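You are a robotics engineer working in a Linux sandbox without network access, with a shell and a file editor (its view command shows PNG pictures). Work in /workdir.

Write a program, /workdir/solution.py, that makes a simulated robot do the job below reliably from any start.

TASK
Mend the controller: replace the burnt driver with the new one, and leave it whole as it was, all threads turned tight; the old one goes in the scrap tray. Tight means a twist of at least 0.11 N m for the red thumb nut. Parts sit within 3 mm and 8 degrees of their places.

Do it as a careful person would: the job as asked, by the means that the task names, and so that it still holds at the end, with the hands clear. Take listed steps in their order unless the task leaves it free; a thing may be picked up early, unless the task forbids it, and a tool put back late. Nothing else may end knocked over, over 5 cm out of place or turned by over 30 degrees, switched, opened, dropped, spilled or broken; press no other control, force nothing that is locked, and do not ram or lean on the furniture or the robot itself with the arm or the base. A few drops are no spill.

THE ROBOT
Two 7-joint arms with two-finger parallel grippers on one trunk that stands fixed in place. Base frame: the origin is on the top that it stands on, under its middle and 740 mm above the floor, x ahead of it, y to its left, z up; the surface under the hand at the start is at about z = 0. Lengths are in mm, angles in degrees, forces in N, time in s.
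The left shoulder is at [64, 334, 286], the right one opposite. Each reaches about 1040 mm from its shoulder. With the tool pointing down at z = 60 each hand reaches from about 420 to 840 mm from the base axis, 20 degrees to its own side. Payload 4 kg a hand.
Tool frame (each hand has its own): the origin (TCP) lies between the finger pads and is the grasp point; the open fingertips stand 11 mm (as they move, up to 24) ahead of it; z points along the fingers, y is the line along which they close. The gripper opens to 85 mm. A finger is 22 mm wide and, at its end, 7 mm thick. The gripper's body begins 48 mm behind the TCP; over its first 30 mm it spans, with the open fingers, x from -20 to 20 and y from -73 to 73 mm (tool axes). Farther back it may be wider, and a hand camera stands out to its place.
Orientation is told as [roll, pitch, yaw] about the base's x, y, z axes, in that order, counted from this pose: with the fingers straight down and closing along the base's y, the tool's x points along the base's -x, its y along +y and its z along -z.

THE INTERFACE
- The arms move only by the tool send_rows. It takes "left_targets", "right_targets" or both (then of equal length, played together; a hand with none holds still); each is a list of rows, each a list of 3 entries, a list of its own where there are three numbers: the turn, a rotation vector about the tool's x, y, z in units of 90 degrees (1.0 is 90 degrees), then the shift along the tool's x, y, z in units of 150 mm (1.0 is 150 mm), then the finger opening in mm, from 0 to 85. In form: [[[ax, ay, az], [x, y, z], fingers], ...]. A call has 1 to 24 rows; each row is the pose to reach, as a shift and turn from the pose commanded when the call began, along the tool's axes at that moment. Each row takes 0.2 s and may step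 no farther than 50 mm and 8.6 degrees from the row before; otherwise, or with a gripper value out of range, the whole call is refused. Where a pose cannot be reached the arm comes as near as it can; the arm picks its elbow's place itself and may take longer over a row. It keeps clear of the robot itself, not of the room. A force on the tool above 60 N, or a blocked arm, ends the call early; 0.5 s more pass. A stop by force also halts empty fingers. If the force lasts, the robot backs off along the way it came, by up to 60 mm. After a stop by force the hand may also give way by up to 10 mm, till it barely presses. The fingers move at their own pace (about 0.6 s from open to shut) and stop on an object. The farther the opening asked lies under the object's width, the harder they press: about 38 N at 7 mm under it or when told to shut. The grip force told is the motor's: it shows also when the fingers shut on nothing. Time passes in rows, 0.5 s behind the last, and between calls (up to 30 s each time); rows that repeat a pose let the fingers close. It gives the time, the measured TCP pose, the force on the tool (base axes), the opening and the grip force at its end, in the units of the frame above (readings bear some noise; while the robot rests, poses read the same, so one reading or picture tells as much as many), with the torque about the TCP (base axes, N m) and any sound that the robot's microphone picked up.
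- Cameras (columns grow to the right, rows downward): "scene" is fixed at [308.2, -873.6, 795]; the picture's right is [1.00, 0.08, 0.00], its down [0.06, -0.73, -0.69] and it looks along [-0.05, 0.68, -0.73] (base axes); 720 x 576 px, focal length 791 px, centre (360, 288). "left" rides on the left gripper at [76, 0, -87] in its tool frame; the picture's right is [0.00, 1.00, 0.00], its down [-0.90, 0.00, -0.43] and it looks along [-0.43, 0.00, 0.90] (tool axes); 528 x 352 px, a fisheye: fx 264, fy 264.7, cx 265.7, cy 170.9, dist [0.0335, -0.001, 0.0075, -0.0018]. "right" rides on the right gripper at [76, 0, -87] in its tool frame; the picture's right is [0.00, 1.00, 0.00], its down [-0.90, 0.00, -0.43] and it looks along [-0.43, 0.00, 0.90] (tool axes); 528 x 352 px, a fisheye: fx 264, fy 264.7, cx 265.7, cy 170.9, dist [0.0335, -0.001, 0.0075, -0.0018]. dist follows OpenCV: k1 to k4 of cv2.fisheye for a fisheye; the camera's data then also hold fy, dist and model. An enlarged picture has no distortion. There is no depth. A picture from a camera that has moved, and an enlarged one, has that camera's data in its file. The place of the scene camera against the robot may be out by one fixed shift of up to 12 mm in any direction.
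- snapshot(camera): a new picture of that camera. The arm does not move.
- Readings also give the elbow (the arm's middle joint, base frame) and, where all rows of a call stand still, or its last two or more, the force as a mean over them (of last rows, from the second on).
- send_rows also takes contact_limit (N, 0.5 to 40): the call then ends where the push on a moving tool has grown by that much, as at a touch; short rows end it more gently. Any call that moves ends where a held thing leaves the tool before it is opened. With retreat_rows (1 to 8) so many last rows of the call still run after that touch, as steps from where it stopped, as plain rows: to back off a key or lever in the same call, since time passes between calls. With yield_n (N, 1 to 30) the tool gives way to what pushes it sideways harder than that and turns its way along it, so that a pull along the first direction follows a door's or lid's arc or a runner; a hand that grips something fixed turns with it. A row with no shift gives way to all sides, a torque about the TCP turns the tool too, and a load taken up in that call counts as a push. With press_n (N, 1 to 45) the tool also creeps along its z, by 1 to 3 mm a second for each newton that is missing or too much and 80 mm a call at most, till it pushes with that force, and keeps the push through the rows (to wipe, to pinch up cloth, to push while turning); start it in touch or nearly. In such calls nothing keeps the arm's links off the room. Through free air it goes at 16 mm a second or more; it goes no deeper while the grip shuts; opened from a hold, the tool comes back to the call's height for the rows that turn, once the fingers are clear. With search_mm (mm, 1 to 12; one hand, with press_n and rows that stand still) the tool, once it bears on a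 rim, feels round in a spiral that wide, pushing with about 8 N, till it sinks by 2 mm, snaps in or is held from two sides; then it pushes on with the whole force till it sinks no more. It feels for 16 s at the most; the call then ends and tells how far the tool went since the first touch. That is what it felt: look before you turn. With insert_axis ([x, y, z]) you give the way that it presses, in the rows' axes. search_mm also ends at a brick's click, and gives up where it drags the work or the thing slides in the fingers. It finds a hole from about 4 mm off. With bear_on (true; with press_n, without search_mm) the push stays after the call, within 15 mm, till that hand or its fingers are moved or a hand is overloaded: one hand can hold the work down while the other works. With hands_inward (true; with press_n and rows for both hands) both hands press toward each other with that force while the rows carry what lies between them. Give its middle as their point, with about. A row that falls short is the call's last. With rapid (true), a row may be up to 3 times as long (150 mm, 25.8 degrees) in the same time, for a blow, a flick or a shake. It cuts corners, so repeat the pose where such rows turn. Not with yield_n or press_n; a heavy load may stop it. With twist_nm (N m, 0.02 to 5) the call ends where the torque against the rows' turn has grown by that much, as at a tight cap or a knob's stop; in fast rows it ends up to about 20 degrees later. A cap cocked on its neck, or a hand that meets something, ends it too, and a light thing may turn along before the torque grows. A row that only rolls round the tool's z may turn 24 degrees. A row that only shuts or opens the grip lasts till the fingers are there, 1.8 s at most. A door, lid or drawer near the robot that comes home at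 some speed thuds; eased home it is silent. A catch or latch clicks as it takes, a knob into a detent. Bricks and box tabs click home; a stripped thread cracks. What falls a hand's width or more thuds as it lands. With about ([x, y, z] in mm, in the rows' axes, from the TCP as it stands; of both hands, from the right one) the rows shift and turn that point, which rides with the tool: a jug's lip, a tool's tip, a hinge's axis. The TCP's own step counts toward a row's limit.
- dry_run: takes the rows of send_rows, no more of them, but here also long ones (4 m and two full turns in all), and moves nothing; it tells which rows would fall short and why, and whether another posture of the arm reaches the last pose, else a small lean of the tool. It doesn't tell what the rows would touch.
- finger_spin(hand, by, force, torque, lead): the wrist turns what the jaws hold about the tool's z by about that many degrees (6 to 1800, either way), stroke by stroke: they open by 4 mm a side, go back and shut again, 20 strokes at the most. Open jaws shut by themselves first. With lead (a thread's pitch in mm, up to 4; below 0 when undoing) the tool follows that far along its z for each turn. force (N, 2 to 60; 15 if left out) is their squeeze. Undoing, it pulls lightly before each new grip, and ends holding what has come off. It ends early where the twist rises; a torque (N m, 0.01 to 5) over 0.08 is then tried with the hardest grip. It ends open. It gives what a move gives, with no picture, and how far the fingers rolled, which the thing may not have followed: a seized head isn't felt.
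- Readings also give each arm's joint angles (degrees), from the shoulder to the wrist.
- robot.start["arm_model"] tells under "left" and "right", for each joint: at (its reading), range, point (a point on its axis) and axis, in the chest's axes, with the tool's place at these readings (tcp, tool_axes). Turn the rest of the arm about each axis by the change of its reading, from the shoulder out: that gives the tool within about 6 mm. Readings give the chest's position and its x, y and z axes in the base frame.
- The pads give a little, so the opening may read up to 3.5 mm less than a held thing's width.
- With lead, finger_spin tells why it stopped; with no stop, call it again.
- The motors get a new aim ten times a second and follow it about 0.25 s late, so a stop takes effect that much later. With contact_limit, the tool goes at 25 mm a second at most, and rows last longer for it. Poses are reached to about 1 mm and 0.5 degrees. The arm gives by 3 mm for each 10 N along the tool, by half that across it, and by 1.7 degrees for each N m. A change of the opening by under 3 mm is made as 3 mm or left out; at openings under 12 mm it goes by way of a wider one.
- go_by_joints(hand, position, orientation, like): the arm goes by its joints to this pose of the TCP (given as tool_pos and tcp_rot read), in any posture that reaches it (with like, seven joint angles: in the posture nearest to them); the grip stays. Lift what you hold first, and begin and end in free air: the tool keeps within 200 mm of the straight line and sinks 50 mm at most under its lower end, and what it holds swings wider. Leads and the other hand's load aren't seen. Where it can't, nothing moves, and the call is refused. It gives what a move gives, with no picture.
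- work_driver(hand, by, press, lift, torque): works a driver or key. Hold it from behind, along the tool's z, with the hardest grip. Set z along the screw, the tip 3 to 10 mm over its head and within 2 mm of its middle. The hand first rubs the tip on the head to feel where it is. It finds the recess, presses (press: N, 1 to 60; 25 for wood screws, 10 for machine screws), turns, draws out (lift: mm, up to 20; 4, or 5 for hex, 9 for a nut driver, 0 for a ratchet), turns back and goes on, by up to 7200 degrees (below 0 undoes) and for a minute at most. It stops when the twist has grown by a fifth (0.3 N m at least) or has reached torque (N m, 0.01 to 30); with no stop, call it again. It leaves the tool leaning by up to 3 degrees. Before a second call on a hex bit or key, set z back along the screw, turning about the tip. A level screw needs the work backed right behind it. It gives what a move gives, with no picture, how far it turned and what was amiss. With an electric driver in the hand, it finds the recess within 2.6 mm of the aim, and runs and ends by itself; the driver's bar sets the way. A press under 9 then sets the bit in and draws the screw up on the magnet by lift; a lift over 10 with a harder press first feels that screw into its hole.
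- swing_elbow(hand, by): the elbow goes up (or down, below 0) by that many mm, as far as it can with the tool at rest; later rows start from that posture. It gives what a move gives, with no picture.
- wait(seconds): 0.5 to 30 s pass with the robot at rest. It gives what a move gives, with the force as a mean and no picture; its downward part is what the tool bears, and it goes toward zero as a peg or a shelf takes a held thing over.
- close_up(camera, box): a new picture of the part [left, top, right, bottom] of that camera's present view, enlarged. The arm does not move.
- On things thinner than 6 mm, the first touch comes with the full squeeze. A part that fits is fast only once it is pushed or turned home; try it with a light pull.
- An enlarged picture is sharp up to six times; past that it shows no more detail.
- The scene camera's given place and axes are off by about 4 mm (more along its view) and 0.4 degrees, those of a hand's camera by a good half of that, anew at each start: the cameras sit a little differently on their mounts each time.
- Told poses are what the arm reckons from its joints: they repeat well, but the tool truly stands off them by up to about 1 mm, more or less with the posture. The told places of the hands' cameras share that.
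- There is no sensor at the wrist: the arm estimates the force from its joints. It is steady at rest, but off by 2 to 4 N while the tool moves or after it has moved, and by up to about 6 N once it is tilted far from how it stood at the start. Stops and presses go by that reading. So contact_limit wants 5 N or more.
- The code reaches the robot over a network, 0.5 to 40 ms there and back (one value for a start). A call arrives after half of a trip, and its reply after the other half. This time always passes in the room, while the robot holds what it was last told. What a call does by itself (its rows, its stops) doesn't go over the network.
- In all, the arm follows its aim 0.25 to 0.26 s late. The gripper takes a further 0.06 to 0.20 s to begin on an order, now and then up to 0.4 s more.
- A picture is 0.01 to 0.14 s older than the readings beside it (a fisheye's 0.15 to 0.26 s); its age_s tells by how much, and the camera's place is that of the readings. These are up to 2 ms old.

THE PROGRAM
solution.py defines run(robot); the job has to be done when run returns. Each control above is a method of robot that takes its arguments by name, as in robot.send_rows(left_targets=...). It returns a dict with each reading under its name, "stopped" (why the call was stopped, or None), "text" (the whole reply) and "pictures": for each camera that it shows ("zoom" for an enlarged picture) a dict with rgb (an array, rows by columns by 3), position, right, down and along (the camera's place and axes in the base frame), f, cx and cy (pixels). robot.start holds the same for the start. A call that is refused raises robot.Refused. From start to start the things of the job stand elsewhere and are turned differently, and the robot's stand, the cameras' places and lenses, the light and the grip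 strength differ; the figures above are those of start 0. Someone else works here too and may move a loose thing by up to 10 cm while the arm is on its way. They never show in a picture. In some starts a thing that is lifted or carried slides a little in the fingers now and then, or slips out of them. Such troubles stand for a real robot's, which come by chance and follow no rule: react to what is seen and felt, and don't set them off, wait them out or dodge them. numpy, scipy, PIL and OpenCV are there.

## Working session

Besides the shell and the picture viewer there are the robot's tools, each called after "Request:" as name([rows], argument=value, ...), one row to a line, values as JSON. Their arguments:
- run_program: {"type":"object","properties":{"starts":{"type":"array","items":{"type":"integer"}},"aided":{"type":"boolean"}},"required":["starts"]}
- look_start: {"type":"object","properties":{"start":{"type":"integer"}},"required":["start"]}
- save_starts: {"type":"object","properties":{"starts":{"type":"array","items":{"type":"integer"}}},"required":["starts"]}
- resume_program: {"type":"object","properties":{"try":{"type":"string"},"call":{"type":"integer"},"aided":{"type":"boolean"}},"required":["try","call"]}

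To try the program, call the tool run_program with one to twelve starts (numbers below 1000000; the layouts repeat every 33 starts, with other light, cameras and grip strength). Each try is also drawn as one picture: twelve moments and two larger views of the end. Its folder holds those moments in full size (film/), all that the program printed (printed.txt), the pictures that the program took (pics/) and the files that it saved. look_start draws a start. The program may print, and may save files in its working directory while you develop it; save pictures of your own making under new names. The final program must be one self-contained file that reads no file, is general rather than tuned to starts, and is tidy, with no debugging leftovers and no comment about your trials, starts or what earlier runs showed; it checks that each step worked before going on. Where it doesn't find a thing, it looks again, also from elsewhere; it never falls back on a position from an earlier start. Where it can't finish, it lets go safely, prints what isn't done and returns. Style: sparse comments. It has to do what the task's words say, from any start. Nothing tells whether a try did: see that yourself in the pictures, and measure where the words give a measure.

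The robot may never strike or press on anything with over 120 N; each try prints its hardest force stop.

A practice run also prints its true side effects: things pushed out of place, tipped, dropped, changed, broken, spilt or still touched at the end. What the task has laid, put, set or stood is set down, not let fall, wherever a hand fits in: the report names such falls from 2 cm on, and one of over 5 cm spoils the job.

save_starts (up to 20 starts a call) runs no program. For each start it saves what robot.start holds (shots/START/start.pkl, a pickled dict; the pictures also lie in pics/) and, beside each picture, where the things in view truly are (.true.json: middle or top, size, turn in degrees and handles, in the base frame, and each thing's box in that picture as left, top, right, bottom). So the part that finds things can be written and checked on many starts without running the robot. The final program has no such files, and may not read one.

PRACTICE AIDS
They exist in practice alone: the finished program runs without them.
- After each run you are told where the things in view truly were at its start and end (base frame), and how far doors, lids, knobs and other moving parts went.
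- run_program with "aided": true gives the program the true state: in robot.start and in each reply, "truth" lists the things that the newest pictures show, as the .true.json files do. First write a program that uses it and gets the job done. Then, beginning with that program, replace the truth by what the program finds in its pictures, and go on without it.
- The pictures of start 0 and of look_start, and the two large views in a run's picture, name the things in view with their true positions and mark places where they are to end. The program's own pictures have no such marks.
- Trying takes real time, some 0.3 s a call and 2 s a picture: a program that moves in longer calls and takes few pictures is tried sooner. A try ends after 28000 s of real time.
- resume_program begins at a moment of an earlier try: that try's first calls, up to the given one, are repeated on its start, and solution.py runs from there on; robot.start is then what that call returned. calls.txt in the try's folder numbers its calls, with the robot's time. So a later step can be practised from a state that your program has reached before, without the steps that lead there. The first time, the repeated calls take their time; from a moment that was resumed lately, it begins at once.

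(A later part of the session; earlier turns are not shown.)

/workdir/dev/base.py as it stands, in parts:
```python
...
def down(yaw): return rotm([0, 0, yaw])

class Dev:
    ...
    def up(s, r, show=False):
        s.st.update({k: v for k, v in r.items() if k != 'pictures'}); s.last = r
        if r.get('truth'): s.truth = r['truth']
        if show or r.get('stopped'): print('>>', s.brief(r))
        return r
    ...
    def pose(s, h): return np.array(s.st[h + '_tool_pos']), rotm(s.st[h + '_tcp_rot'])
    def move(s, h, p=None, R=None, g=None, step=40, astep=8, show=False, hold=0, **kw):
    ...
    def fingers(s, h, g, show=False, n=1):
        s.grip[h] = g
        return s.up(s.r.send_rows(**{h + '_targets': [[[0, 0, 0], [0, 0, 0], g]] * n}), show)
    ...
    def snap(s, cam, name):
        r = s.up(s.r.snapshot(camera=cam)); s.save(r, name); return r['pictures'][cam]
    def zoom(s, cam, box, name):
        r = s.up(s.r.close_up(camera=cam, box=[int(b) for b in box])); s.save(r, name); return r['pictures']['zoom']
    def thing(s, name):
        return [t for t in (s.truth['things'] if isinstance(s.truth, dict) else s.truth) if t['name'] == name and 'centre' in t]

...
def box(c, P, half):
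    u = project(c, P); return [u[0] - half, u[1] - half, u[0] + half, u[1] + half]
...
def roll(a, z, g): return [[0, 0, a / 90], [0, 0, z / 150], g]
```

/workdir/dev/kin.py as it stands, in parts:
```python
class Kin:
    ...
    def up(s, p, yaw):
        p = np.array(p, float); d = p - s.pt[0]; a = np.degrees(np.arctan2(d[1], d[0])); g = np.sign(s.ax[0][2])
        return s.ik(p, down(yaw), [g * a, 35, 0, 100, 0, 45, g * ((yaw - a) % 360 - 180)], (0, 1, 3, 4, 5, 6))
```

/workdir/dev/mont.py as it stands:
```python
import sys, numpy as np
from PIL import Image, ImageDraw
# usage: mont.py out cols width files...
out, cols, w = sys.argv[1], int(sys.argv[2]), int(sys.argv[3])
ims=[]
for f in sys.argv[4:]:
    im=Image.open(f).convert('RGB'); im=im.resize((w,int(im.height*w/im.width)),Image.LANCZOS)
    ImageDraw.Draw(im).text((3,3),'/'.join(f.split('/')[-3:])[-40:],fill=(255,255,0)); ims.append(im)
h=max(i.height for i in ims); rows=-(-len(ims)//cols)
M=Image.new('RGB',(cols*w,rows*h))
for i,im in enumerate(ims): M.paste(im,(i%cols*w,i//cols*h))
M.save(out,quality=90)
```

```bash
cd /workdir; ls runs; cat runs/007*/printed.txt | sed 's/\.0,/,/g; s/\.0\]/]/g; s/F=.*q=/q=/'; tail -qn1 runs/00[789]*/printed.txt
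```

```text
002_start1
004_start0
005_start0
006_start25
007_start25
007_start27
007_start4
GO [ -0.   6.   0. 102.   0.  72. -60.] t=10.2 p=[399.7, -330.3, 299.9] r=[-0.2, -0.2, 120.2] q=[-0.4, 5.5, 0.1, 102.2, -0.3, 72.3, -59.2]  3.8
GO [ -0.   6.   0. 102.   0.  72.   0.] t=14.0 p=[399.7, -330, 299.5] r=[0, -0.3, 179.9] q=[-3.7, 5.8, -3.8, 101.8, 0.4, 72.6, -0.3]  1.6
GO [  -0.    6.    0.  102.    0.   72. -150.] t=22.2 p=[399.5, -329.8, 300.1] r=[0, 0.2, 30] q=[5.6, 5.4, 6.4, 102.2, -0.6, 72.6, -149.1]  3.0
GO [ -0.   6.   0. 102.   0.  72. 150.] t=38.0 p=[399.7, -330, 300] r=[0, 0, -29.9] q=[-1.8, 5.5, -1.8, 102.1, 0.2, 72.4, 150.1]  5.9
GO [ -0.   6.   0. 102.   0.  72. -90.] t=50.7 p=[400, -330.3, 299.6] r=[-0.1, 0.1, 90] q=[-0.3, 5.4, -0.1, 102.3, 0.1, 72.2, -89.8]  5.0
ROWS t=53.8 p=[400.9, -330.6, 300.4] r=[0, 0.2, -89.5] q=[-56.7, 44.3, -104.8, 100.4, 42.4, 92.5, 39.4]  1.5
ROWS t=56.9 p=[399.8, -330.3, 300.2] r=[-0.1, -0.2, 89.8] q=[-15.3, 6.1, -16.5, 101.7, 1.7, 72.4, -91.9]  1.3
ROWS t=59.9 p=[399.8, -330, 300] r=[-0.1, 0, -89.8] q=[-58.5, 39.4, -100.3, 100.5, 38.6, 88.3, 44.1]  1.5
ROWS t=63.0 p=[399.6, -330.3, 300.3] r=[0, -0.1, 89.8] q=[-10.9, 5.9, -11.7, 101.8, 1.2, 72.4, -91.3]  1.3
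STEP t=64.5 p=[400, -330.5, 300.2] r=[0.2, 0, 150] q=[-42.4, 9.7, -48.9, 100.9, 7.8, 73, -38.5]  [-15.   6. -16. 102.   2.  73. -32.]
STEP t=65.8 p=[400.7, -330.6, 299.9] r=[-0.1, 0.3, -149.7] q=[-61.1, 31.6, -92.8, 100.6, 31.8, 82.1, -6.6]  [-51.  12. -60. 101.  11.  73.  19.]
STEP t=67.2 p=[400.2, -330.2, 300] r=[0.1, 0.3, -89.6] q=[-55.4, 47.3, -107.7, 100.7, 44.6, 95.1, 35.8]  [ -56.   46. -107.  101.   44.   94.   37.]
STEP t=68.5 p=[399.6, -330.2, 299.7] r=[0.3, 0.1, -29.6] q=[-46.5, 61.3, -121.3, 100.9, 53.3, 110.6, 80.9]  [ -48.   60. -120.  101.   53.  109.   82.]
GO [ -0.   6.   0. 102.   0.  72.   0.] t=74.6 p=[400, -330.5, 299.8] r=[-0.2, -0.1, -179.8] q=[-3.8, 5.7, -3.7, 101.9, 0.1, 72.5, 0.4]  2.6
MOVE t=75.9 p=[399.3, -329.7, 149.7] r=[0, -0.3, 179.8] q=[0.1, 17.3, 0.4, 119.3, -0.1, 43.7, 0.1]  [ -3.  17.  -4. 119.   2.  44.  -2.]
MOVE t=77.4 p=[400.4, -130.3, 150.2] r=[0.3, -0.2, 179.8] q=[27.6, 23.2, -3.7, 109.5, 2.2, 47.6, -32.8]  [ 27.  23.  -4. 109.   2.  48. -33.]
MOVE t=79.3 p=[249.1, 99.3, 150.8] r=[0.3, 0, 179.8] q=[62.2, 31.3, -6, 95, 4, 54.1, -69.9]  [ 62.  31.  -7.  95.   4.  54. -70.]
MOVE t=80.7 p=[249.5, 98.8, 300.9] r=[0, -0.1, 179.8] q=[61.6, 22.8, -6.7, 79, 2.6, 78.3, -68.5]  [ 62.  23.  -7.  79.   3.  78. -68.]
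{'stopped': None, 'text': 'every row is in reach', 'every row is in reach': '', 'truth': [{'name': 'plotter controller', 'centre': [250, 198, 33], 'size': [156, 84, 66], 'yaw': -135, 'tilt': 0, 'foot_top_z': [0, 66]}, {'name': 'fan hood', 'centre': [250, 198, 36], 'size': [136, 56, 40], 'yaw': -135, 'tilt': 0, 'foot_top_z': [16, 56]}, {'name': 'driver', 'centre': [254, 32, 11], 'size': [21, 26, 22], 'yaw': -14, 'tilt': 0, 'foot_top_z': [0, 22]}, {'name': 'red thumb nut', 'centre': [289, 238, 63], 'size': [21, 21, 13], 'yaw': -135, 'tilt': 0, 'foot_top_z': [56, 69]}, {'name': 'red thumb nut', 'centre': [211, 158, 63], 'size': [21, 21, 13], 'yaw': -135, 'tilt': 0, 'foot_top_z': [56, 69]}, {'name': 'scrap tray', 'top': [79, 130, 4], 'size': [100, 74], 'yaw': -33.0}, {'name': 'scrap tray', 'centre': [79, 130, 14], 'size': [110, 85, 28], 'yaw': -33, 'tilt': 0, 'foot_top_z': [0, 28]}, {'name': 'leaflet', 'centre': [521, 45, 133], 'size': [420, 193, 265], 'yaw': -90, 'tilt': 0, 'foot_top_z': [0, 265]}, {'name': 'spares holder', 'centre': [95, -65, 6], 'size': [116, 40, 12], 'yaw': -90, 'tilt': 0, 'foot_top_z': [0, 12]}], 'pictures': {}} 0.29520106315612793
{'stopped': None, 'text': 'every row is in reach', 'every row is in reach': '', 'truth': [{'name': 'plotter controller', 'centre': [250, 198, 33], 'size': [156, 84, 66], 'yaw': -135, 'tilt': 0, 'foot_top_z': [0, 66]}, {'name': 'fan hood', 'centre': [250, 198, 36], 'size': [136, 56, 40], 'yaw': -135, 'tilt': 0, 'foot_top_z': [16, 56]}, {'name': 'driver', 'centre': [254, 32, 11], 'size': [21, 26, 22], 'yaw': -14, 'tilt': 0, 'foot_top_z': [0, 22]}, {'name': 'red thumb nut', 'centre': [289, 238, 63], 'size': [21, 21, 13], 'yaw': -135, 'tilt': 0, 'foot_top_z': [56, 69]}, {'name': 'red thumb nut', 'centre': [211, 158, 63], 'size':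 [21, 21, 13], 'yaw': -135, 'tilt': 0, 'foot_top_z': [56, 69]}, {'name': 'scrap tray', 'top': [79, 130, 4], 'size': [100, 74], 'yaw': -33.0}, {'name': 'scrap tray', 'centre': [79, 130, 14], 'size': [110, 85, 28], 'yaw': -33, 'tilt': 0, 'foot_top_z': [0, 28]}, {'name': 'leaflet', 'centre': [521, 45, 133], 'size': [420, 193, 265], 'yaw': -90, 'tilt': 0, 'foot_top_z': [0, 265]}, {'name': 'spares holder', 'centre': [95, -65, 6], 'size': [116, 40, 12], 'yaw': -90, 'tilt': 0, 'foot_top_z': [0, 12]}], 'pictures': {}} 0.3590888977050781
real 340.4131383895874 33.42874002456665
GO [ -0.   6.   0. 102.   0.  72. -60.] t=10.4 p=[399.7, -330.2, 299.8] r=[0, -0.2, 120] q=[3.6, 5.4, 4.4, 102.2, -0.6, 72.4, -59]  3.9
GO [ -0.   6.   0. 102.   0.  72.   0.] t=14.2 p=[399.5, -329.7, 300.1] r=[-0.1, -0.1, -179.9] q=[0.1, 5.5, 0.4, 102.1, -0.2, 72.5, 0.4]  1.7
GO [  -0.    6.    0.  102.    0.   72. -150.] t=22.4 p=[399.7, -329.7, 299.6] r=[0.1, 0.1, 30.1] q=[3.6, 5.5, 4.3, 102.2, -0.5, 72.4, -149.1]  3.0
GO [ -0.   6.   0. 102.   0.  72. 150.] t=38.2 p=[399.5, -330, 299.9] r=[-0.1, 0, -30.1] q=[-2.3, 5.6, -2.3, 102.1, 0.3, 72.4, 149.8]  6.0
GO [ -0.   6.   0. 102.   0.  72. -90.] t=50.9 p=[399.9, -330.5, 299.5] r=[0, 0, 90.1] q=[5.7, 5.4, 6.7, 102.4, -0.6, 72.3, -88.8]  4.9
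ROWS t=54.0 p=[400.8, -330.2, 299.9] r=[0.2, 0.3, -89.9] q=[-56.8, 44.2, -104.8, 100.6, 42.4, 92.2, 39]  1.6
ROWS t=57.1 p=[399.9, -329.9, 299.7] r=[0.3, 0, 89.6] q=[-14.8, 6.4, -16.3, 101.5, 1.9, 72.7, -92.4]  1.3
ROWS t=60.2 p=[400.4, -330.3, 299.8] r=[0.3, 0.1, -89.9] q=[-58.9, 39.4, -100.5, 100.8, 38.7, 87.9, 44]  1.5
ROWS t=63.3 p=[399.6, -329.5, 299.7] r=[-0.1, -0.2, 89.9] q=[-10.8, 5.9, -11.7, 101.9, 1.1, 72.2, -91.2]  1.4
STEP t=64.8 p=[400.2, -329.8, 300.3] r=[0, -0.1, 150.2] q=[-42.3, 9.7, -48.8, 100.8, 7.6, 73, -38.1]  [-15.   6. -16. 101.   2.  73. -32.]
STEP t=66.1 p=[400.2, -330.7, 300.2] r=[0, 0.4, -149.9] q=[-61.2, 31.6, -93.1, 100.7, 31.9, 82.1, -6.9]  [-51.  12. -60. 101.  10.  73.  19.]
STEP t=67.5 p=[400.5, -329.6, 300.1] r=[0.3, 0.2, -89.7] q=[-55.2, 47.4, -107.9, 100.8, 44.9, 95.2, 35.4]  [ -56.   46. -107.  101.   44.   94.   37.]
STEP t=68.8 p=[399.8, -330.2, 299.6] r=[0, 0.3, -29.9] q=[-46.5, 61.1, -120.8, 100.6, 53.1, 110.6, 80.9]  [ -47.   60. -120.  101.   53.  109.   82.]
GO [ -0.   6.   0. 102.   0.  72.   0.] t=74.9 p=[400.3, -330.1, 299.8] r=[-0.1, -0.1, -180] q=[-4.4, 5.8, -4.5, 101.9, 0.3, 72.5, -0.1]  2.6
MOVE t=76.2 p=[400.2, -330.4, 150.1] r=[-0.1, -0.3, -179.9] q=[-0.3, 17.3, 0.1, 119.2, -0.2, 43.8, 0.7]  [ -4.  17.  -4. 119.   2.  44.  -1.]
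MOVE t=78.0 p=[399.7, -129.4, 148.9] r=[0.2, -0.1, 180] q=[27.6, 23.3, -3.9, 109.7, 2.2, 47.3, -32.6]  [ 27.  23.  -4. 110.   3.  47. -33.]
MOVE t=80.1 p=[249.8, 99.9, 151.4] r=[0.1, 0, -180] q=[61.9, 31.3, -6.2, 95, 3.9, 54, -69.5]  [ 62.  31.  -7.  95.   4.  54. -70.]
MOVE t=81.6 p=[250.3, 99, 300.2] r=[-0.1, 0, -180] q=[61.4, 22.9, -6.8, 79.1, 2.6, 78.1, -68.2]  [ 61.  23.  -7.  79.   3.  78. -68.]
{'stopped': None, 'text': 'every row is in reach', 'every row is in reach': '', 'truth': [{'name': 'plotter controller', 'centre': [234, 170, 33], 'size': [156, 84, 66], 'yaw': -47, 'tilt': 0, 'foot_top_z': [0, 66]}, {'name': 'fan hood', 'centre': [235, 170, 36], 'size': [136, 56, 40], 'yaw': -47, 'tilt': 0, 'foot_top_z': [16, 56]}, {'name': 'driver', 'centre': [140, 35, 11], 'size': [21, 26, 22], 'yaw': -15, 'tilt': 0, 'foot_top_z': [0, 22]}, {'name': 'red thumb nut', 'centre': [196, 211, 63], 'size': [21, 21, 13], 'yaw': -47, 'tilt': 0, 'foot_top_z': [56, 69]}, {'name': 'red thumb nut', 'centre': [273, 129, 63], 'size': [21, 21, 13], 'yaw': -47, 'tilt': 0, 'foot_top_z': [56, 69]}, {'name': 'scrap tray', 'top': [225, -75, 4], 'size': [100, 74], 'yaw': -90.0}, {'name': 'leaflet', 'centre': [481, 131, 133], 'size': [420, 193, 265], 'yaw': -80, 'tilt': 0, 'foot_top_z': [0, 265]}, {'name': 'scrap tray', 'centre': [225, -75, 14], 'size': [110, 85, 28], 'yaw': -90, 'tilt': 0, 'foot_top_z': [0, 28]}, {'name': 'spares holder', 'centre': [95, -65, 6], 'size': [116, 40, 12], 'yaw': -90, 'tilt': 0, 'foot_top_z': [0, 12]}], 'pictures': {}} 0.07086181640625
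{'stopped': None, 'text': 'every row is in reach', 'every row is in reach': '', 'truth': [{'name': 'plotter controller', 'centre': [234, 170, 33], 'size': [156, 84, 66], 'yaw': -47, 'tilt': 0, 'foot_top_z': [0, 66]}, {'name': 'fan hood', 'centre': [235, 170, 36], 'size': [136, 56, 40], 'yaw': -47, 'tilt': 0, 'foot_top_z': [16, 56]}, {'name': 'driver', 'centre': [140, 35, 11], 'size': [21, 26, 22], 'yaw': -15, 'tilt': 0, 'foot_top_z': [0, 22]}, {'name': 'red thumb nut', 'centre': [196, 211, 63], 'size': [21, 21, 13], 'yaw': -47, 'tilt': 0, 'foot_top_z': [56, 69]}, {'name': 'red thumb nut', 'centre': [273, 129, 63], 'size': [21, 21, 13], 'yaw': -47, 'tilt': 0, 'foot_top_z': [56, 69]}, {'name': 'scrap tray', 'top': [225, -75, 4], 'size': [100, 74], 'yaw': -90.0}, {'name': 'leaflet', 'centre': [481, 131, 133], 'size': [420, 193, 265], 'yaw': -80, 'tilt': 0, 'foot_top_z': [0, 265]}, {'name': 'scrap tray', 'centre': [225, -75, 14], 'size': [110, 85, 28], 'yaw': -90, 'tilt': 0, 'foot_top_z': [0, 28]}, {'name': 'spares holder', 'centre': [95, -65, 6], 'size': [116, 40, 12], 'yaw': -90, 'tilt': 0, 'foot_top_z': [0, 12]}], 'pictures': {}} 0.13819241523742676
real 339.30640840530396 33.934508323669434
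GO [ -0.   6.   0. 102.   0.  72. -60.] t=10.4 p=[400.3, -329.8, 300.1] r=[-0.1, 0, 120.1] q=[4.8, 5.3, 5.6, 102.3, -0.6, 72.3, -59]  3.9
GO [ -0.   6.   0. 102.   0.  72.   0.] t=14.1 p=[400.1, -330.4, 299.9] r=[0.1, -0.2, -179.9] q=[1.2, 5.6, 1.6, 102, -0.1, 72.6, 0.4]  1.7
GO [  -0.    6.    0.  102.    0.   72. -150.] t=22.3 p=[399.8, -329.7, 299.5] r=[-0.1, -0.2, 30.1] q=[3.8, 5.3, 4.4, 102.5, -0.4, 72.1, -149.2]  3.3
GO [ -0.   6.   0. 102.   0.  72. 150.] t=38.1 p=[399.6, -330, 299.4] r=[0.2, -0.2, -30.3] q=[-2.8, 5.4, -2.7, 102.4, 0.1, 72, 149.8]  5.9
GO [ -0.   6.   0. 102.   0.  72. -90.] t=50.8 p=[400.1, -330.3, 299.8] r=[0.1, 0, 90.3] q=[5, 5.4, 5.9, 102.3, -0.6, 72.4, -88.7]  4.9
ROWS t=53.9 p=[399.9, -330.1, 300] r=[0.2, 0.2, -89.8] q=[-56.9, 44.2, -104.9, 100.7, 42.4, 92.2, 39]  1.5
ROWS t=56.9 p=[399.6, -330.1, 299.5] r=[-0.1, -0.2, 89.7] q=[-11.7, 5.9, -12.5, 101.9, 1.1, 72.3, -91.4]  1.3
ROWS t=60.1 p=[400, -329.9, 299.7] r=[0, 0, -89.7] q=[-57.4, 42.1, -102.7, 100.5, 40.8, 90.6, 41.2]  1.5
ROWS t=63.2 p=[399.7, -330, 300] r=[0.1, 0, 89.8] q=[-15.4, 6.3, -17, 101.5, 2, 72.6, -92.2]  1.3
STEP t=64.6 p=[399.9, -330.1, 299.9] r=[0.2, 0.2, 150.2] q=[-47.6, 11.1, -56.1, 100.8, 9.9, 73.1, -40.6]  [-20.   6. -22. 102.   3.  72. -33.]
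STEP t=65.8 p=[400.3, -329.3, 300.6] r=[0.2, 0.3, -149.8] q=[-59.6, 36.7, -98.2, 100.7, 36.6, 86, -13.2]  [-57.  15. -70. 101.  15.  74.  13.]
STEP t=67.2 p=[400, -330.2, 300.1] r=[0.2, 0.3, -89.8] q=[-52.8, 52.3, -112.4, 100.8, 48, 100.1, 30.4]  [ -53.   51. -111.  101.   47.   99.   32.]
STEP t=68.5 p=[400.4, -329.7, 300.2] r=[0.2, -0.2, -29.9] q=[-43.2, 65.1, -125.5, 101, 55.4, 115.7, 76.1]  [ -44.   64. -124.  101.   55.  114.   77.]
GO [ -0.   6.   0. 102.   0.  72.   0.] t=74.7 p=[399.5, -330.4, 300.5] r=[-0.1, 0, 180] q=[-5.4, 5.6, -5.5, 102, 0.5, 72.5, -0.3]  2.7
MOVE t=76.0 p=[400.3, -329.2, 149.6] r=[-0.1, -0.1, -179.9] q=[-0.1, 17.3, 0.1, 119.3, -0.2, 43.5, 0.4]  [ -5.  17.  -5. 119.   2.  43.  -2.]
MOVE t=77.7 p=[400, -130.4, 149.8] r=[0, 0, -179.9] q=[27.3, 23.1, -3.9, 109.8, 2.1, 47.2, -32.2]  [ 27.  23.  -4. 110.   2.  47. -32.]
MOVE t=80.4 p=[251, 99.6, 150.4] r=[-0.1, 0, -180] q=[61.7, 31.3, -6.1, 95.2, 3.8, 53.6, -69.2]  [ 61.  31.  -7.  95.   4.  54. -70.]
MOVE t=82.4 p=[250.1, 101.3, 298.4] r=[-0.1, -0.1, -179.9] q=[61.6, 23.2, -6.7, 78.9, 2.6, 78, -68.3]  [ 62.  23.  -7.  79.   3.  78. -68.]
{'stopped': None, 'text': 'every row is in reach', 'every row is in reach': '', 'truth': [{'name': 'plotter controller', 'centre': [132, 133, 33], 'size': [156, 84, 66], 'yaw': -163, 'tilt': 0, 'foot_top_z': [0, 66]}, {'name': 'fan hood', 'centre': [132, 133, 36], 'size': [136, 56, 40], 'yaw': -163, 'tilt': 0, 'foot_top_z': [16, 56]}, {'name': 'driver', 'centre': [157, 38, 11], 'size': [21, 26, 22], 'yaw': 28, 'tilt': 0, 'foot_top_z': [0, 22]}, {'name': 'red thumb nut', 'centre': [186, 149, 63], 'size': [21, 21, 13], 'yaw': -163, 'tilt': 0, 'foot_top_z': [56, 69]}, {'name': 'red thumb nut', 'centre': [79, 117, 63], 'size': [21, 21, 13], 'yaw': -163, 'tilt': 0, 'foot_top_z':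 [56, 69]}, {'name': 'scrap tray', 'top': [225, -75, 4], 'size': [100, 74], 'yaw': -90.0}, {'name': 'leaflet', 'centre': [472, 164, 133], 'size': [420, 193, 265], 'yaw': -77, 'tilt': 0, 'foot_top_z': [0, 265]}, {'name': 'scrap tray', 'centre': [225, -75, 14], 'size': [110, 85, 28], 'yaw': -90, 'tilt': 0, 'foot_top_z': [0, 28]}, {'name': 'spares holder', 'centre': [95, -65, 6], 'size': [116, 40, 12], 'yaw': -90, 'tilt': 0, 'foot_top_z': [0, 12]}], 'pictures': {}} 0.06657266616821289
{'stopped': None, 'text': 'every row is in reach', 'every row is in reach': '', 'truth': [{'name': 'plotter controller', 'centre': [132, 133, 33], 'size': [156, 84, 66], 'yaw': -163, 'tilt': 0, 'foot_top_z': [0, 66]}, {'name': 'fan hood', 'centre': [132, 133, 36], 'size': [136, 56, 40], 'yaw': -163, 'tilt': 0, 'foot_top_z': [16, 56]}, {'name': 'driver', 'centre': [157, 38, 11], 'size': [21, 26, 22], 'yaw': 28, 'tilt': 0, 'foot_top_z': [0, 22]}, {'name': 'red thumb nut', 'centre': [186, 149, 63], 'size': [21, 21, 13], 'yaw': -163, 'tilt': 0, 'foot_top_z': [56, 69]}, {'name': 'red thumb nut', 'centre': [79, 117, 63], 'size': [21, 21, 13], 'yaw': -163, 'tilt': 0, 'foot_top_z': [56, 69]}, {'name': 'scrap tray', 'top': [225, -75, 4], 'size': [100, 74], 'yaw': -90.0}, {'name': 'leaflet', 'centre': [472, 164, 133], 'size': [420, 193, 265], 'yaw': -77, 'tilt': 0, 'foot_top_z': [0, 265]}, {'name': 'scrap tray', 'centre': [225, -75, 14], 'size': [110, 85, 28], 'yaw': -90, 'tilt': 0, 'foot_top_z': [0, 28]}, {'name': 'spares holder', 'centre': [95, -65, 6], 'size': [116, 40, 12], 'yaw': -90, 'tilt': 0, 'foot_top_z': [0, 12]}], 'pictures': {}} 0.13303208351135254
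real 340.74888014793396 34.37281036376953
real 340.4131383895874 33.42874002456665
real 339.30640840530396 33.934508323669434
real 340.74888014793396 34.37281036376953
```

```bash
cd /workdir
cat >> dev/kin.py <<'E'
import builtins
def print(*a):
    with open('log.txt', 'a') as f: builtins.print(*a, file=f)
def sh(r, h):
    f = lambda k, n=1: ' '.join(f'{v:.{n}f}' for v in r[h + '_' + k])
    return f"t{r['clock']} p {f('tool_pos')} r {f('tcp_rot')} F {f('wrist_force')} Tz {r[h+'_wrist_torque'][2]} o{r[h+'_opening']} g{r[h+'_finger_force']} {(r['stopped'] or '')[:70]} " + ' '.join(l for l in r['text'].split('\n') if not l.startswith(('left', 'right', 'chest', 'clock', 'stopped')))
def go(d, h, p, yaw):
    K = Kin(pickle.load(open('/workdir/shots/25/start.pkl', 'rb')), h); q = K.up(p, yaw)
    return d.up(d.r.go_by_joints(hand=h, position=[float(v) for v in p], orientation=[0, 0, (yaw + 180) % 360 - 180], like=q.tolist()))
def tr(d, *names): return [(t['name'][:5], [int(v) for v in t['centre']], int(t['yaw']), t['tilt']) for n in names for t in d.thing(n)]
def Rz(a): return Rot.from_euler('z', a, degrees=True).as_matrix()
E
sed -i "s/if show or r.get('stopped'): print/if show: print/" dev/base.py
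cat > dev/e5.py <<'E'
def run(robot):
    d = Dev(robot); d.other='left'; h='right'
    C=np.array([251.,198,0]); y=-134
    P=C+Rz(y)@[0,3,0]
    d.fingers(h,26)
    go(d,h,P+[0,0,100],y+90)
    d.move(h,P+[0,0,75],down(y+90)); d.move(h,P+[0,0,75],down(y+90))
    c=d.snap(h,'a'); d.zoom(h, box(c, C+[0,0,35], 60), 'a1')
    print(sh(d.move(h,P+[0,0,58],down(y+90),step=2,contact_limit=6),h))
    d.zoom(h, [200,140,332,272], 'a2')
    print(sh(d.fingers(h,0),h))
    d.zoom(h, [200,140,332,272], 'a3')
    for k in range(14):
        r=d.up(robot.send_rows(right_targets=[roll(0,-0.5,0),roll(0,-1,0)])); print(sh(r,h))
        if k%3==2: d.snap('scene','s'); print(tr(d,'plotter controller','burnt driver'))
    d.move(h,P+[0,0,100],down(y+90))
    d.zoom(h, [200,120,332,252], 'a4')
    d.move(h,P+Rz(y)@[0,30,85],down(y+90))
    c=d.snap(h,'b'); d.zoom(h, box(c, C+[0,0,25], 50), 'a5')
    sc=d.snap('scene','s'); d.zoom('scene',box(sc,C+[0,0,40],48),'a6')
E
cat dev/base.py dev/kin.py dev/e5.py > solution.py
```

```text
(no output)
```

Request:
resume_program(try="006_start25", call=163, aided=true)

```text
start 25: the program ran to its end; ended at 352 s after 35 calls; force stops 0; side effects: none; picture: runs/008_start25/film.png
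truly, at the start (base frame, mm): plotter controller middle [250.0, 198.0, 33.0], turned -135.0 degrees; fan hood middle [250.0, 198.0, 36.0], turned -135.0 degrees; driver middle [254.0, 32.0, 11.0], turned -14.0 degrees; red thumb nut middle [289.0, 238.0, 63.0], turned -135.0 degrees; red thumb nut middle [211.0, 158.0, 63.0], turned -135.0 degrees; scrap tray top [79.0, 130.0, 4.0], turned -33.0 degrees; leaflet middle [521.0, 45.0, 133.0], turned -90.0 degrees; spares holder middle [95.0, -65.0, 6.0], turned -90.0 degrees; scrap tray middle [79.0, 130.0, 14.0], turned -33.0 degrees
truly, at the end (base frame, mm): plotter controller middle [255.0, 193.0, 33.0], turned -130.0 degrees; fan hood middle [221.0, -110.0, 20.0], turned -134.0 degrees; driver middle [276.0, 218.0, 34.0], turned -130.0 degrees; driver middle [237.0, 170.0, 37.0], turned -129.0 degrees; driver middle [254.0, 32.0, 11.0], turned -14.0 degrees; red thumb nut middle [331.0, -60.0, 7.0], turned 161.0 degrees; red thumb nut middle [317.0, -116.0, 7.0], turned -25.0 degrees; burnt driver middle [178.0, 245.0, 11.0], turned 168.0 degrees; scrap tray top [79.0, 130.0, 4.0], turned -33.0 degrees; scrap tray middle [79.0, 130.0, 14.0], turned -33.0 degrees; leaflet middle [521.0, 45.0, 133.0], turned -90.0 degrees; spares holder middle [95.0, -65.0, 6.0], turned -90.0 degrees
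```

```bash
cd /workdir; cd $(ls -d runs/*/ | tail -1); pwd; cat log.txt; python3 ../../dev/mont.py /workdir/pics/a.jpg 3 450 a[1-6]_zoom.png
```

```text
/workdir/runs/008_start25
t333.1 p 253.2 196.3 64.7 r -0.1 0.0 -44.0 F -1.9 1.8 1.4 Tz -0.1 o25.1 g0.6 stopped in row 8 (right hand): the force on the tool changed by as muc 
t334.4 p 253.0 195.8 64.7 r -0.1 0.0 -43.6 F -2.6 -0.1 1.4 Tz 0.15 o14.9 g34.8  
t336.2 p 253.0 195.4 64.7 r 0.0 0.0 -43.6 F -1.0 1.9 -1.6 Tz 0.17 o14.9 g34.9  
t337.1 p 253.0 195.3 64.7 r 0.0 0.0 -43.6 F -0.9 1.5 -2.6 Tz 0.18 o14.9 g34.5  
t338.1 p 253.0 195.2 64.9 r 0.0 0.1 -43.5 F -0.7 1.9 -5.3 Tz 0.18 o14.9 g34.5  
[('plott', [255, 193, 33], -126, 0), ('burnt', [255, 193, 34], -130, 1)]
t339.3 p 252.9 195.6 65.1 r -0.2 0.0 -43.7 F -2.6 0.5 -7.3 Tz 0.09 o14.3 g34.7  
t340.2 p 253.1 195.2 66.5 r -0.1 0.1 -43.8 F -1.3 1.5 -9.2 Tz 0.01 o14.3 g35.2  
t341.1 p 254.8 199.6 77.5 r 0.5 0.3 -44.0 F 0.7 3.2 4.4 Tz -0.06 o14.0 g34.7  heard: pop
[('plott', [255, 193, 33], -130, 0), ('burnt', [257, 197, 46], -133, 0)]
t343.1 p 252.6 195.9 71.8 r -0.1 0.0 -44.0 F -1.2 1.4 0.5 Tz 0.02 o14.0 g34.5  
t344.0 p 252.6 195.8 72.5 r 0.0 0.0 -44.0 F -1.3 2.0 -0.3 Tz 0.01 o14.0 g34.9  
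t344.9 p 252.7 196.0 73.7 r 0.0 0.0 -44.0 F -0.7 2.1 -0.7 Tz -0.02 o14.0 g35.1  
[('plott', [255, 193, 33], -130, 0), ('burnt', [255, 194, 43], -133, 1)]
t346.1 p 252.5 195.9 74.5 r 0.0 0.0 -44.0 F -1.2 2.2 -0.4 Tz -0.01 o14.0 g34.9  
t347.0 p 252.6 196.1 75.8 r 0.0 0.0 -44.0 F -1.1 2.3 -0.2 Tz -0.04 o14.0 g34.5  
t347.9 p 252.6 196.0 76.7 r 0.0 0.0 -44.0 F -1.2 2.5 0.1 Tz -0.04 o14.0 g34.6  
[('plott', [255, 193, 33], -130, 0), ('burnt', [255, 194, 46], -133, 1)]
t349.1 p 252.6 196.1 77.6 r 0.0 0.0 -44.0 F -0.5 2.1 0.2 Tz 0.01 o14.0 g35.3  
t350.1 p 252.6 196.0 78.6 r 0.0 0.0 -44.0 F -1.1 2.2 0.2 Tz 0.01 o14.0 g35.0  
```

View /workdir/pics/a.jpg

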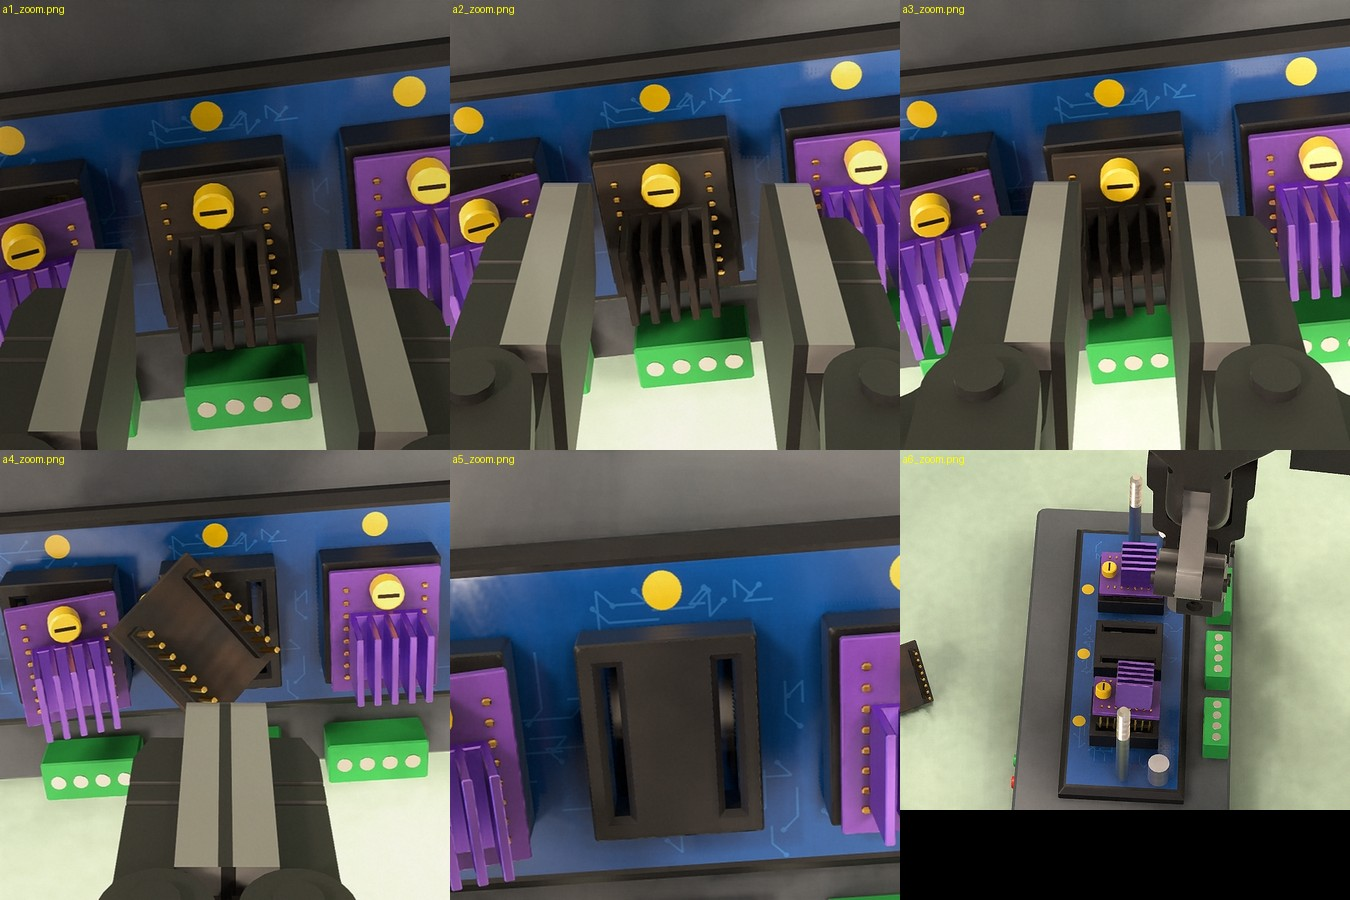

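```bash
cd /workdir; cat > dev/e5.py <<'E'
def run(robot):
    d = Dev(robot); d.other='left'; h='right'
    C=np.array([251.,198,0]); y=-134
    P=C+Rz(y)@[0,3,0]
    d.snap('scene','s'); print(tr(d,'plotter controller','driver'))
    d.move(h,P+[0,0,200],g=26)
    go(d,h,P+[0,0,200],y+90)
    d.move(h,P+[0,0,80],down(y+90)); d.move(h,P+[0,0,75],down(y+90))
    c=d.snap(h,'a'); d.zoom(h, box(c, C+[0,0,35], 60), 'a1'); print(tr(d,'plotter controller','driver'))
    print(sh(d.move(h,P+[0,0,55],down(y+90),step=2,contact_limit=6),h))
    d.move(h,d.pose(h)[0]+[0,0,1.5])
    print(sh(d.fingers(h,8),h))
    d.zoom(h, [200,140,332,272], 'a2')
    r=d.up(robot.send_rows(right_targets=[roll(0,-0.5*i,8) for i in range(1,24)])); print(sh(r,h))
    d.zoom(h, [200,140,332,272], 'a3')
    d.snap('scene','s'); print(tr(d,'plotter controller','burnt driver'))
    print(sh(d.move(h,P+[0,0,100],down(y+90),step=8),h))
    d.zoom(h, [200,120,332,252], 'a4')
    d.move(h,P+Rz(y)@[0,30,85],down(y+90))
    c=d.snap(h,'b'); d.zoom(h, box(c, C+[0,0,25], 50), 'a5')
    for off in ([0,0],[1.2,0],[0,1.2],[2,0],[0,-2]):
        Q=P+Rz(y)@[*off,0]
        d.move(h,Q+[0,0,68],down(y+90)); d.move(h,Q+[0,0,66],down(y+90))
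        print(off)
        print(sh(d.move(h,Q+[0,0,54],down(y+90),step=0.6,contact_limit=6),h))
        r=d.up(robot.send_rows(right_targets=[roll(0,0,8)]*10,press_n=12)); print(sh(r,h))
        r=d.up(robot.send_rows(right_targets=[roll(0,0,8)]*10,press_n=25)); print(sh(r,h))
        d.snap('right','s'); print(tr(d,'plotter controller','burnt driver'))
        r=d.up(robot.send_rows(right_targets=[roll(0,-0.9*i,8) for i in range(1,25)])); print(sh(r,h))
    d.zoom(h, [200,120,332,252], 'a6')
E
cat dev/base.py dev/kin.py dev/e5.py > solution.py; cat runs/008_start25/calls.txt | sed -n '160,170p'; ls runs/008_start25/film
```

```text
160 320.1 s send_rows
161 323.0 s send_rows
162 323.0 s snapshot
163 323.2 s close_up
164 324.7 s send_rows
165 329.2 s go_by_joints
166 330.0 s send_rows
167 330.7 s send_rows
168 330.7 s snapshot
169 330.8 s close_up
170 333.1 s send_rows
00_0s.png
01_28s.png
02_49s.png
03_73s.png
04_96s.png
05_126s.png
06_154s.png
07_197s.png
08_249s.png
09_309s.png
10_341s.png
11_352s.png
```

Request:
resume_program(try="006_start25", call=163, aided=true)

```text
start 25: the program ran to its end; ended at 419 s after 55 calls; force stops 0; side effects: ctl burnt is still touched; picture: runs/009_start25/film.png
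truly, at the start (base frame, mm): plotter controller middle [250.0, 198.0, 33.0], turned -135.0 degrees; fan hood middle [250.0, 198.0, 36.0], turned -135.0 degrees; driver middle [254.0, 32.0, 11.0], turned -14.0 degrees; red thumb nut middle [289.0, 238.0, 63.0], turned -135.0 degrees; red thumb nut middle [211.0, 158.0, 63.0], turned -135.0 degrees; scrap tray top [79.0, 130.0, 4.0], turned -33.0 degrees; leaflet middle [521.0, 45.0, 133.0], turned -90.0 degrees; spares holder middle [95.0, -65.0, 6.0], turned -90.0 degrees; scrap tray middle [79.0, 130.0, 14.0], turned -33.0 degrees
truly, at the end (base frame, mm): plotter controller middle [251.0, 199.0, 33.0], turned -134.0 degrees; fan hood middle [221.0, -110.0, 20.0], turned -134.0 degrees; driver middle [273.0, 222.0, 34.0], turned -134.0 degrees; driver middle [229.0, 175.0, 34.0], turned -134.0 degrees; driver middle [254.0, 32.0, 11.0], turned -14.0 degrees; red thumb nut middle [331.0, -60.0, 7.0], turned 161.0 degrees; burnt driver middle [250.0, 199.0, 45.0], turned -134.0 degrees; scrap tray top [79.0, 130.0, 4.0], turned -33.0 degrees; scrap tray middle [79.0, 130.0, 14.0], turned -33.0 degrees; leaflet middle [521.0, 45.0, 133.0], turned -90.0 degrees; spares holder middle [95.0, -65.0, 6.0], turned -90.0 degrees
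```

```bash
cd /workdir; cd $(ls -d runs/*/ | tail -1); pwd; cat log.txt; python3 ../../dev/mont.py /workdir/pics/a.jpg 3 450 a[1-6]_zoom.png
```

```text
/workdir/runs/009_start25
[('plott', [251, 198, 33], -134, 0), ('drive', [273, 221, 34], -134, 0), ('drive', [229, 175, 34], -134, 0), ('drive', [254, 32, 11], -14, 0)]
[('plott', [251, 198, 33], -134, 0), ('drive', [273, 221, 34], -134, 0), ('drive', [229, 175, 34], -134, 0), ('drive', [254, 32, 11], -14, 0)]
t334.9 p 253.3 196.4 59.5 r 0.1 0.1 -44.0 F -1.8 1.1 0.8 Tz 0.02 o24.8 g0.0 stopped in row 11 (right hand): the force on the tool changed by as mu 
t336.8 p 253.2 196.1 61.5 r 0.1 0.2 -44.0 F -1.1 0.5 1.5 Tz -0.01 o14.0 g20.1  
t342.1 p 253.6 195.9 72.1 r 0.1 0.2 -44.0 F -0.7 0.9 -0.5 Tz 0.0 o14.0 g19.9  heard: pop
[('plott', [251, 198, 33], -134, 0), ('burnt', [252, 198, 44], -134, 1)]
t343.9 p 253.0 195.4 100.7 r 0.0 0.1 -44.0 F -0.1 1.2 -0.5 Tz -0.16 o14.0 g19.6  
[0, 0]
t348.7 p 252.5 196.1 66.8 r 0.1 0.0 -44.0 F -0.8 1.8 1.5 Tz -0.06 o14.0 g20.4 stopped in row 7 (right hand): the force on the tool changed by as muc 
t351.2 p 252.5 196.2 66.0 r 0.2 0.2 -44.0 F -1.6 -1.4 12.2 Tz -0.04 o14.0 g20.5  
t353.8 p 253.1 196.0 58.7 r 0.3 0.0 -44.0 F -2.4 -5.4 24.7 Tz -0.1 o14.0 g20.2  heard: snap
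[('plott', [251, 198, 33], -134, 0), ('burnt', [251, 198, 32], -134, 1)]
t359.2 p 252.2 193.8 59.0 r -0.1 -0.2 -44.0 F 1.7 3.7 -10.1 Tz -0.11 o14.0 g20.0  
[1.2, 0]
t364.1 p 252.3 196.4 67.0 r 0.1 0.3 -44.0 F -1.4 1.4 2.4 Tz 0.1 o14.0 g20.2 stopped in row 15 (right hand): the force on the tool changed by as mu heard: pop
t366.7 p 251.9 197.0 65.7 r 0.3 0.5 -44.0 F -3.1 -0.2 12.0 Tz 0.1 o14.0 g20.5  
t369.2 p 251.7 197.5 58.6 r 0.3 0.4 -43.9 F -4.0 -4.4 25.3 Tz 0.08 o14.0 g20.4  heard: snap
[('plott', [250, 200, 33], -134, 0), ('burnt', [250, 200, 32], -134, 1)]
t374.7 p 251.9 193.9 58.8 r -0.2 0.1 -44.0 F -0.8 0.9 -12.8 Tz 0.02 o14.0 g19.8  
[0, 1.2]
t378.8 p 254.5 195.3 67.0 r 0.1 0.1 -44.0 F -1.2 1.4 1.7 Tz 0.07 o14.0 g20.0 stopped in row 7 (right hand): the force on the tool changed by as muc 
t381.4 p 254.6 195.5 66.9 r 0.2 -0.1 -44.0 F -2.7 -2.4 12.0 Tz 0.03 o14.0 g20.1  
t383.9 p 253.8 196.4 66.0 r 0.4 0.1 -43.9 F -4.0 -5.6 24.8 Tz 0.1 o14.0 g20.3  
[('plott', [251, 199, 33], -134, 0), ('burnt', [252, 198, 40], -134, 3)]
t390.1 p 254.1 194.9 72.9 r 0.1 0.0 -44.0 F -1.2 -0.1 0.7 Tz -0.08 o14.0 g20.1  
[2, 0]
t393.5 p 251.7 194.1 67.1 r 0.1 0.0 -43.9 F -0.7 0.2 1.2 Tz -0.04 o14.0 g20.6 stopped in row 6 (right hand): the force on the tool changed by as muc 
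t396.0 p 251.8 194.0 67.0 r 0.3 0.2 -43.9 F -1.1 -3.0 11.9 Tz 0.0 o14.0 g20.1  
t398.5 p 252.3 194.0 65.9 r 0.4 0.1 -44.0 F -1.5 -8.4 24.6 Tz -0.02 o14.0 g20.1  
[('plott', [251, 199, 33], -134, 0), ('burnt', [251, 196, 40], -134, 0)]
t404.0 p 251.8 193.5 72.7 r 0.2 0.0 -44.0 F -1.0 0.7 -0.9 Tz -0.06 o14.0 g19.9  
[0, -2]
t408.0 p 251.7 197.6 65.6 r 0.2 0.1 -44.0 F -1.1 1.2 1.0 Tz -0.12 o14.0 g20.2 stopped in row 10 (right hand): the force on the tool changed by as mu 
t410.5 p 251.8 197.6 65.2 r 0.3 0.2 -44.0 F -2.7 -3.2 12.1 Tz -0.12 o14.0 g20.5  
t413.0 p 253.4 196.1 61.5 r 0.2 0.2 -44.0 F -2.2 -9.5 25.1 Tz -0.08 o14.0 g20.2  
[('plott', [251, 199, 33], -134, 0), ('burnt', [251, 198, 38], -134, 9)]
t418.5 p 252.1 196.5 68.7 r 0.2 0.1 -44.0 F -1.3 1.5 0.1 Tz -0.01 o14.0 g20.2  
```

View /workdir/pics/a.jpg

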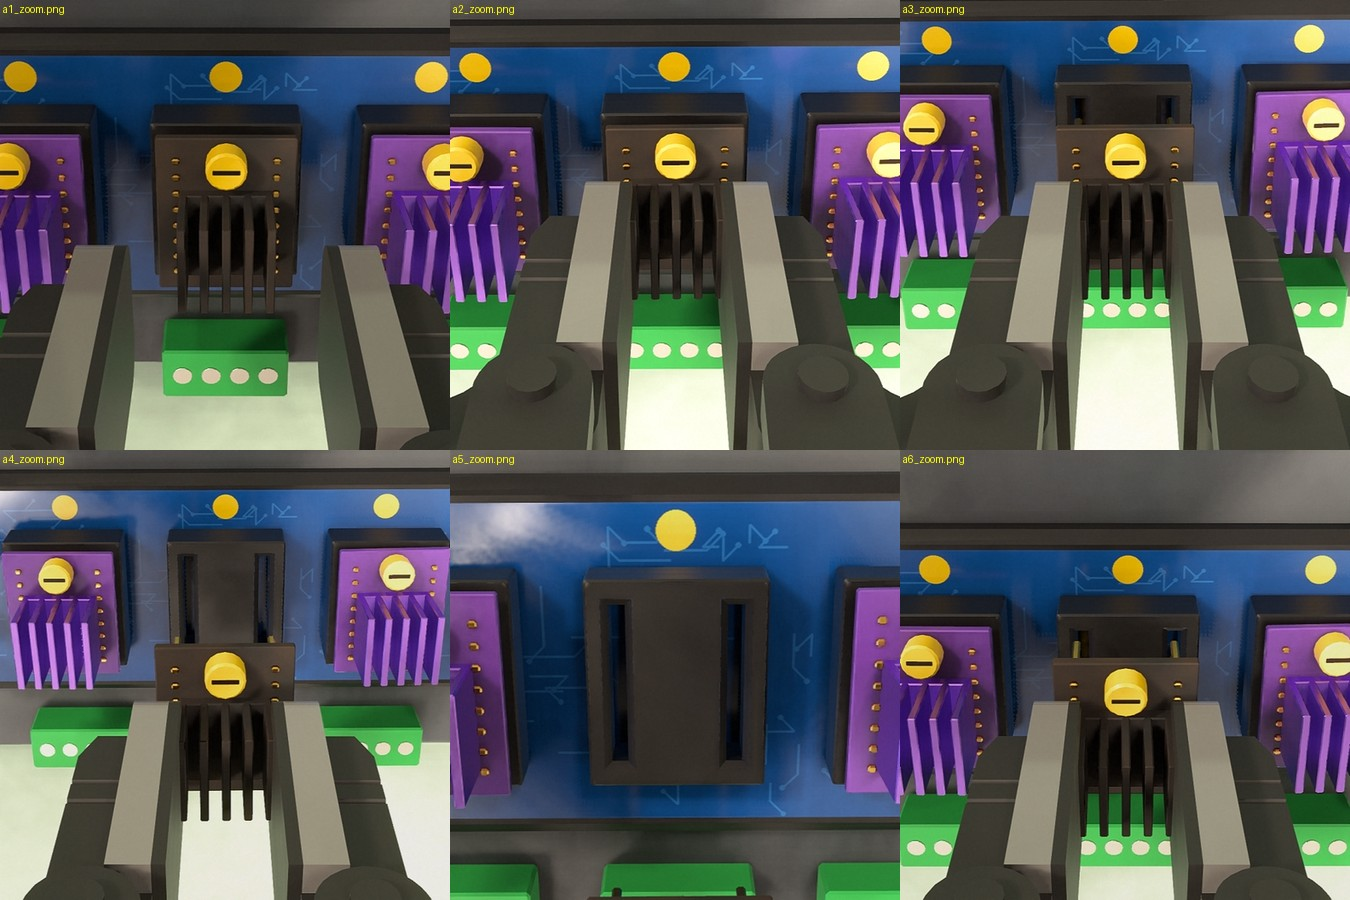

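```bash
cd /workdir
cat > dev/e6.py <<'E'
def run(robot):
    d = Dev(robot); d.other='left'; h='right'
    N = [np.array(t['centre']) for t in d.thing('red thumb nut')]
    i=int(np.argmin([n[1] for n in N])); n=N[i]
    a=np.degrees(np.arctan2(n[1]+330,n[0]-60)); y0=a+180-45
    d.move('left', [250, 640, 400])
    d.move(h,[300,0,330],g=32)
    go(d,h,[n[0],n[1],250],y0)
    d.move(h,[n[0],n[1],105],down(y0)); d.move(h,[n[0],n[1],82.5],down(y0));  print(sh(d.move(h,[n[0],n[1],82.5],down(y0)),h))
    print(sh(d.fingers(h,0),h))
    def step(a,g=0):
        r=d.up(robot.send_rows(right_targets=[roll(a/2,0,g),roll(a,0,g),roll(a,0,g)])); d.snap(h,'s'); print(sh(r,h), tr(d,'red thumb nut')[i][1:3], tr(d,'plotter controller')[0][1:3])
    for k in range(6): step(-3)
    for k in range(3): step(-20)
    r=d.up(robot.send_rows(right_targets=[roll(4*k,0,0) for k in range(1,25)],twist_nm=0.25)); d.snap(h,'s'); print('TW',sh(r,h), tr(d,'red thumb nut')[i][1:3]); print(r['stopped'])
    for k in range(3): print(sh(d.up(robot.wait(seconds=0.5)),h))
    for k in range(14): step(4)
E
cat dev/base.py dev/kin.py dev/e6.py > solution.py
```

```text
(no output)
```

Request:
run_program(starts=[27], aided=true)

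```text
start 27: the program ran to its end; ended at 54 s after 58 calls; force stops 0; side effects: ctl nut is still touched; picture: runs/010_start27/film.png
truly, at the start (base frame, mm): plotter controller middle [234.0, 170.0, 33.0], turned -47.0 degrees; fan hood middle [235.0, 170.0, 36.0], turned -47.0 degrees; driver middle [140.0, 35.0, 11.0], turned -15.0 degrees; red thumb nut middle [196.0, 211.0, 63.0], turned -47.0 degrees; red thumb nut middle [273.0, 129.0, 63.0], turned -47.0 degrees; scrap tray top [225.0, -75.0, 4.0], turned -90.0 degrees; leaflet middle [481.0, 131.0, 133.0], turned -80.0 degrees; scrap tray middle [225.0, -75.0, 14.0], turned -90.0 degrees; spares holder middle [95.0, -65.0, 6.0], turned -90.0 degrees
truly, at the end (base frame, mm): plotter controller middle [235.0, 170.0, 33.0], turned -47.0 degrees; fan hood middle [235.0, 170.0, 36.0], turned -47.0 degrees; driver middle [140.0, 35.0, 11.0], turned -15.0 degrees; red thumb nut middle [196.0, 211.0, 63.0], turned -47.0 degrees; red thumb nut middle [273.0, 129.0, 63.0], turned -47.0 degrees; scrap tray top [225.0, -75.0, 4.0], turned -90.0 degrees; leaflet middle [481.0, 131.0, 133.0], turned -80.0 degrees; scrap tray middle [225.0, -75.0, 14.0], turned -90.0 degrees; spares holder middle [95.0, -65.0, 6.0], turned -90.0 degrees
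```

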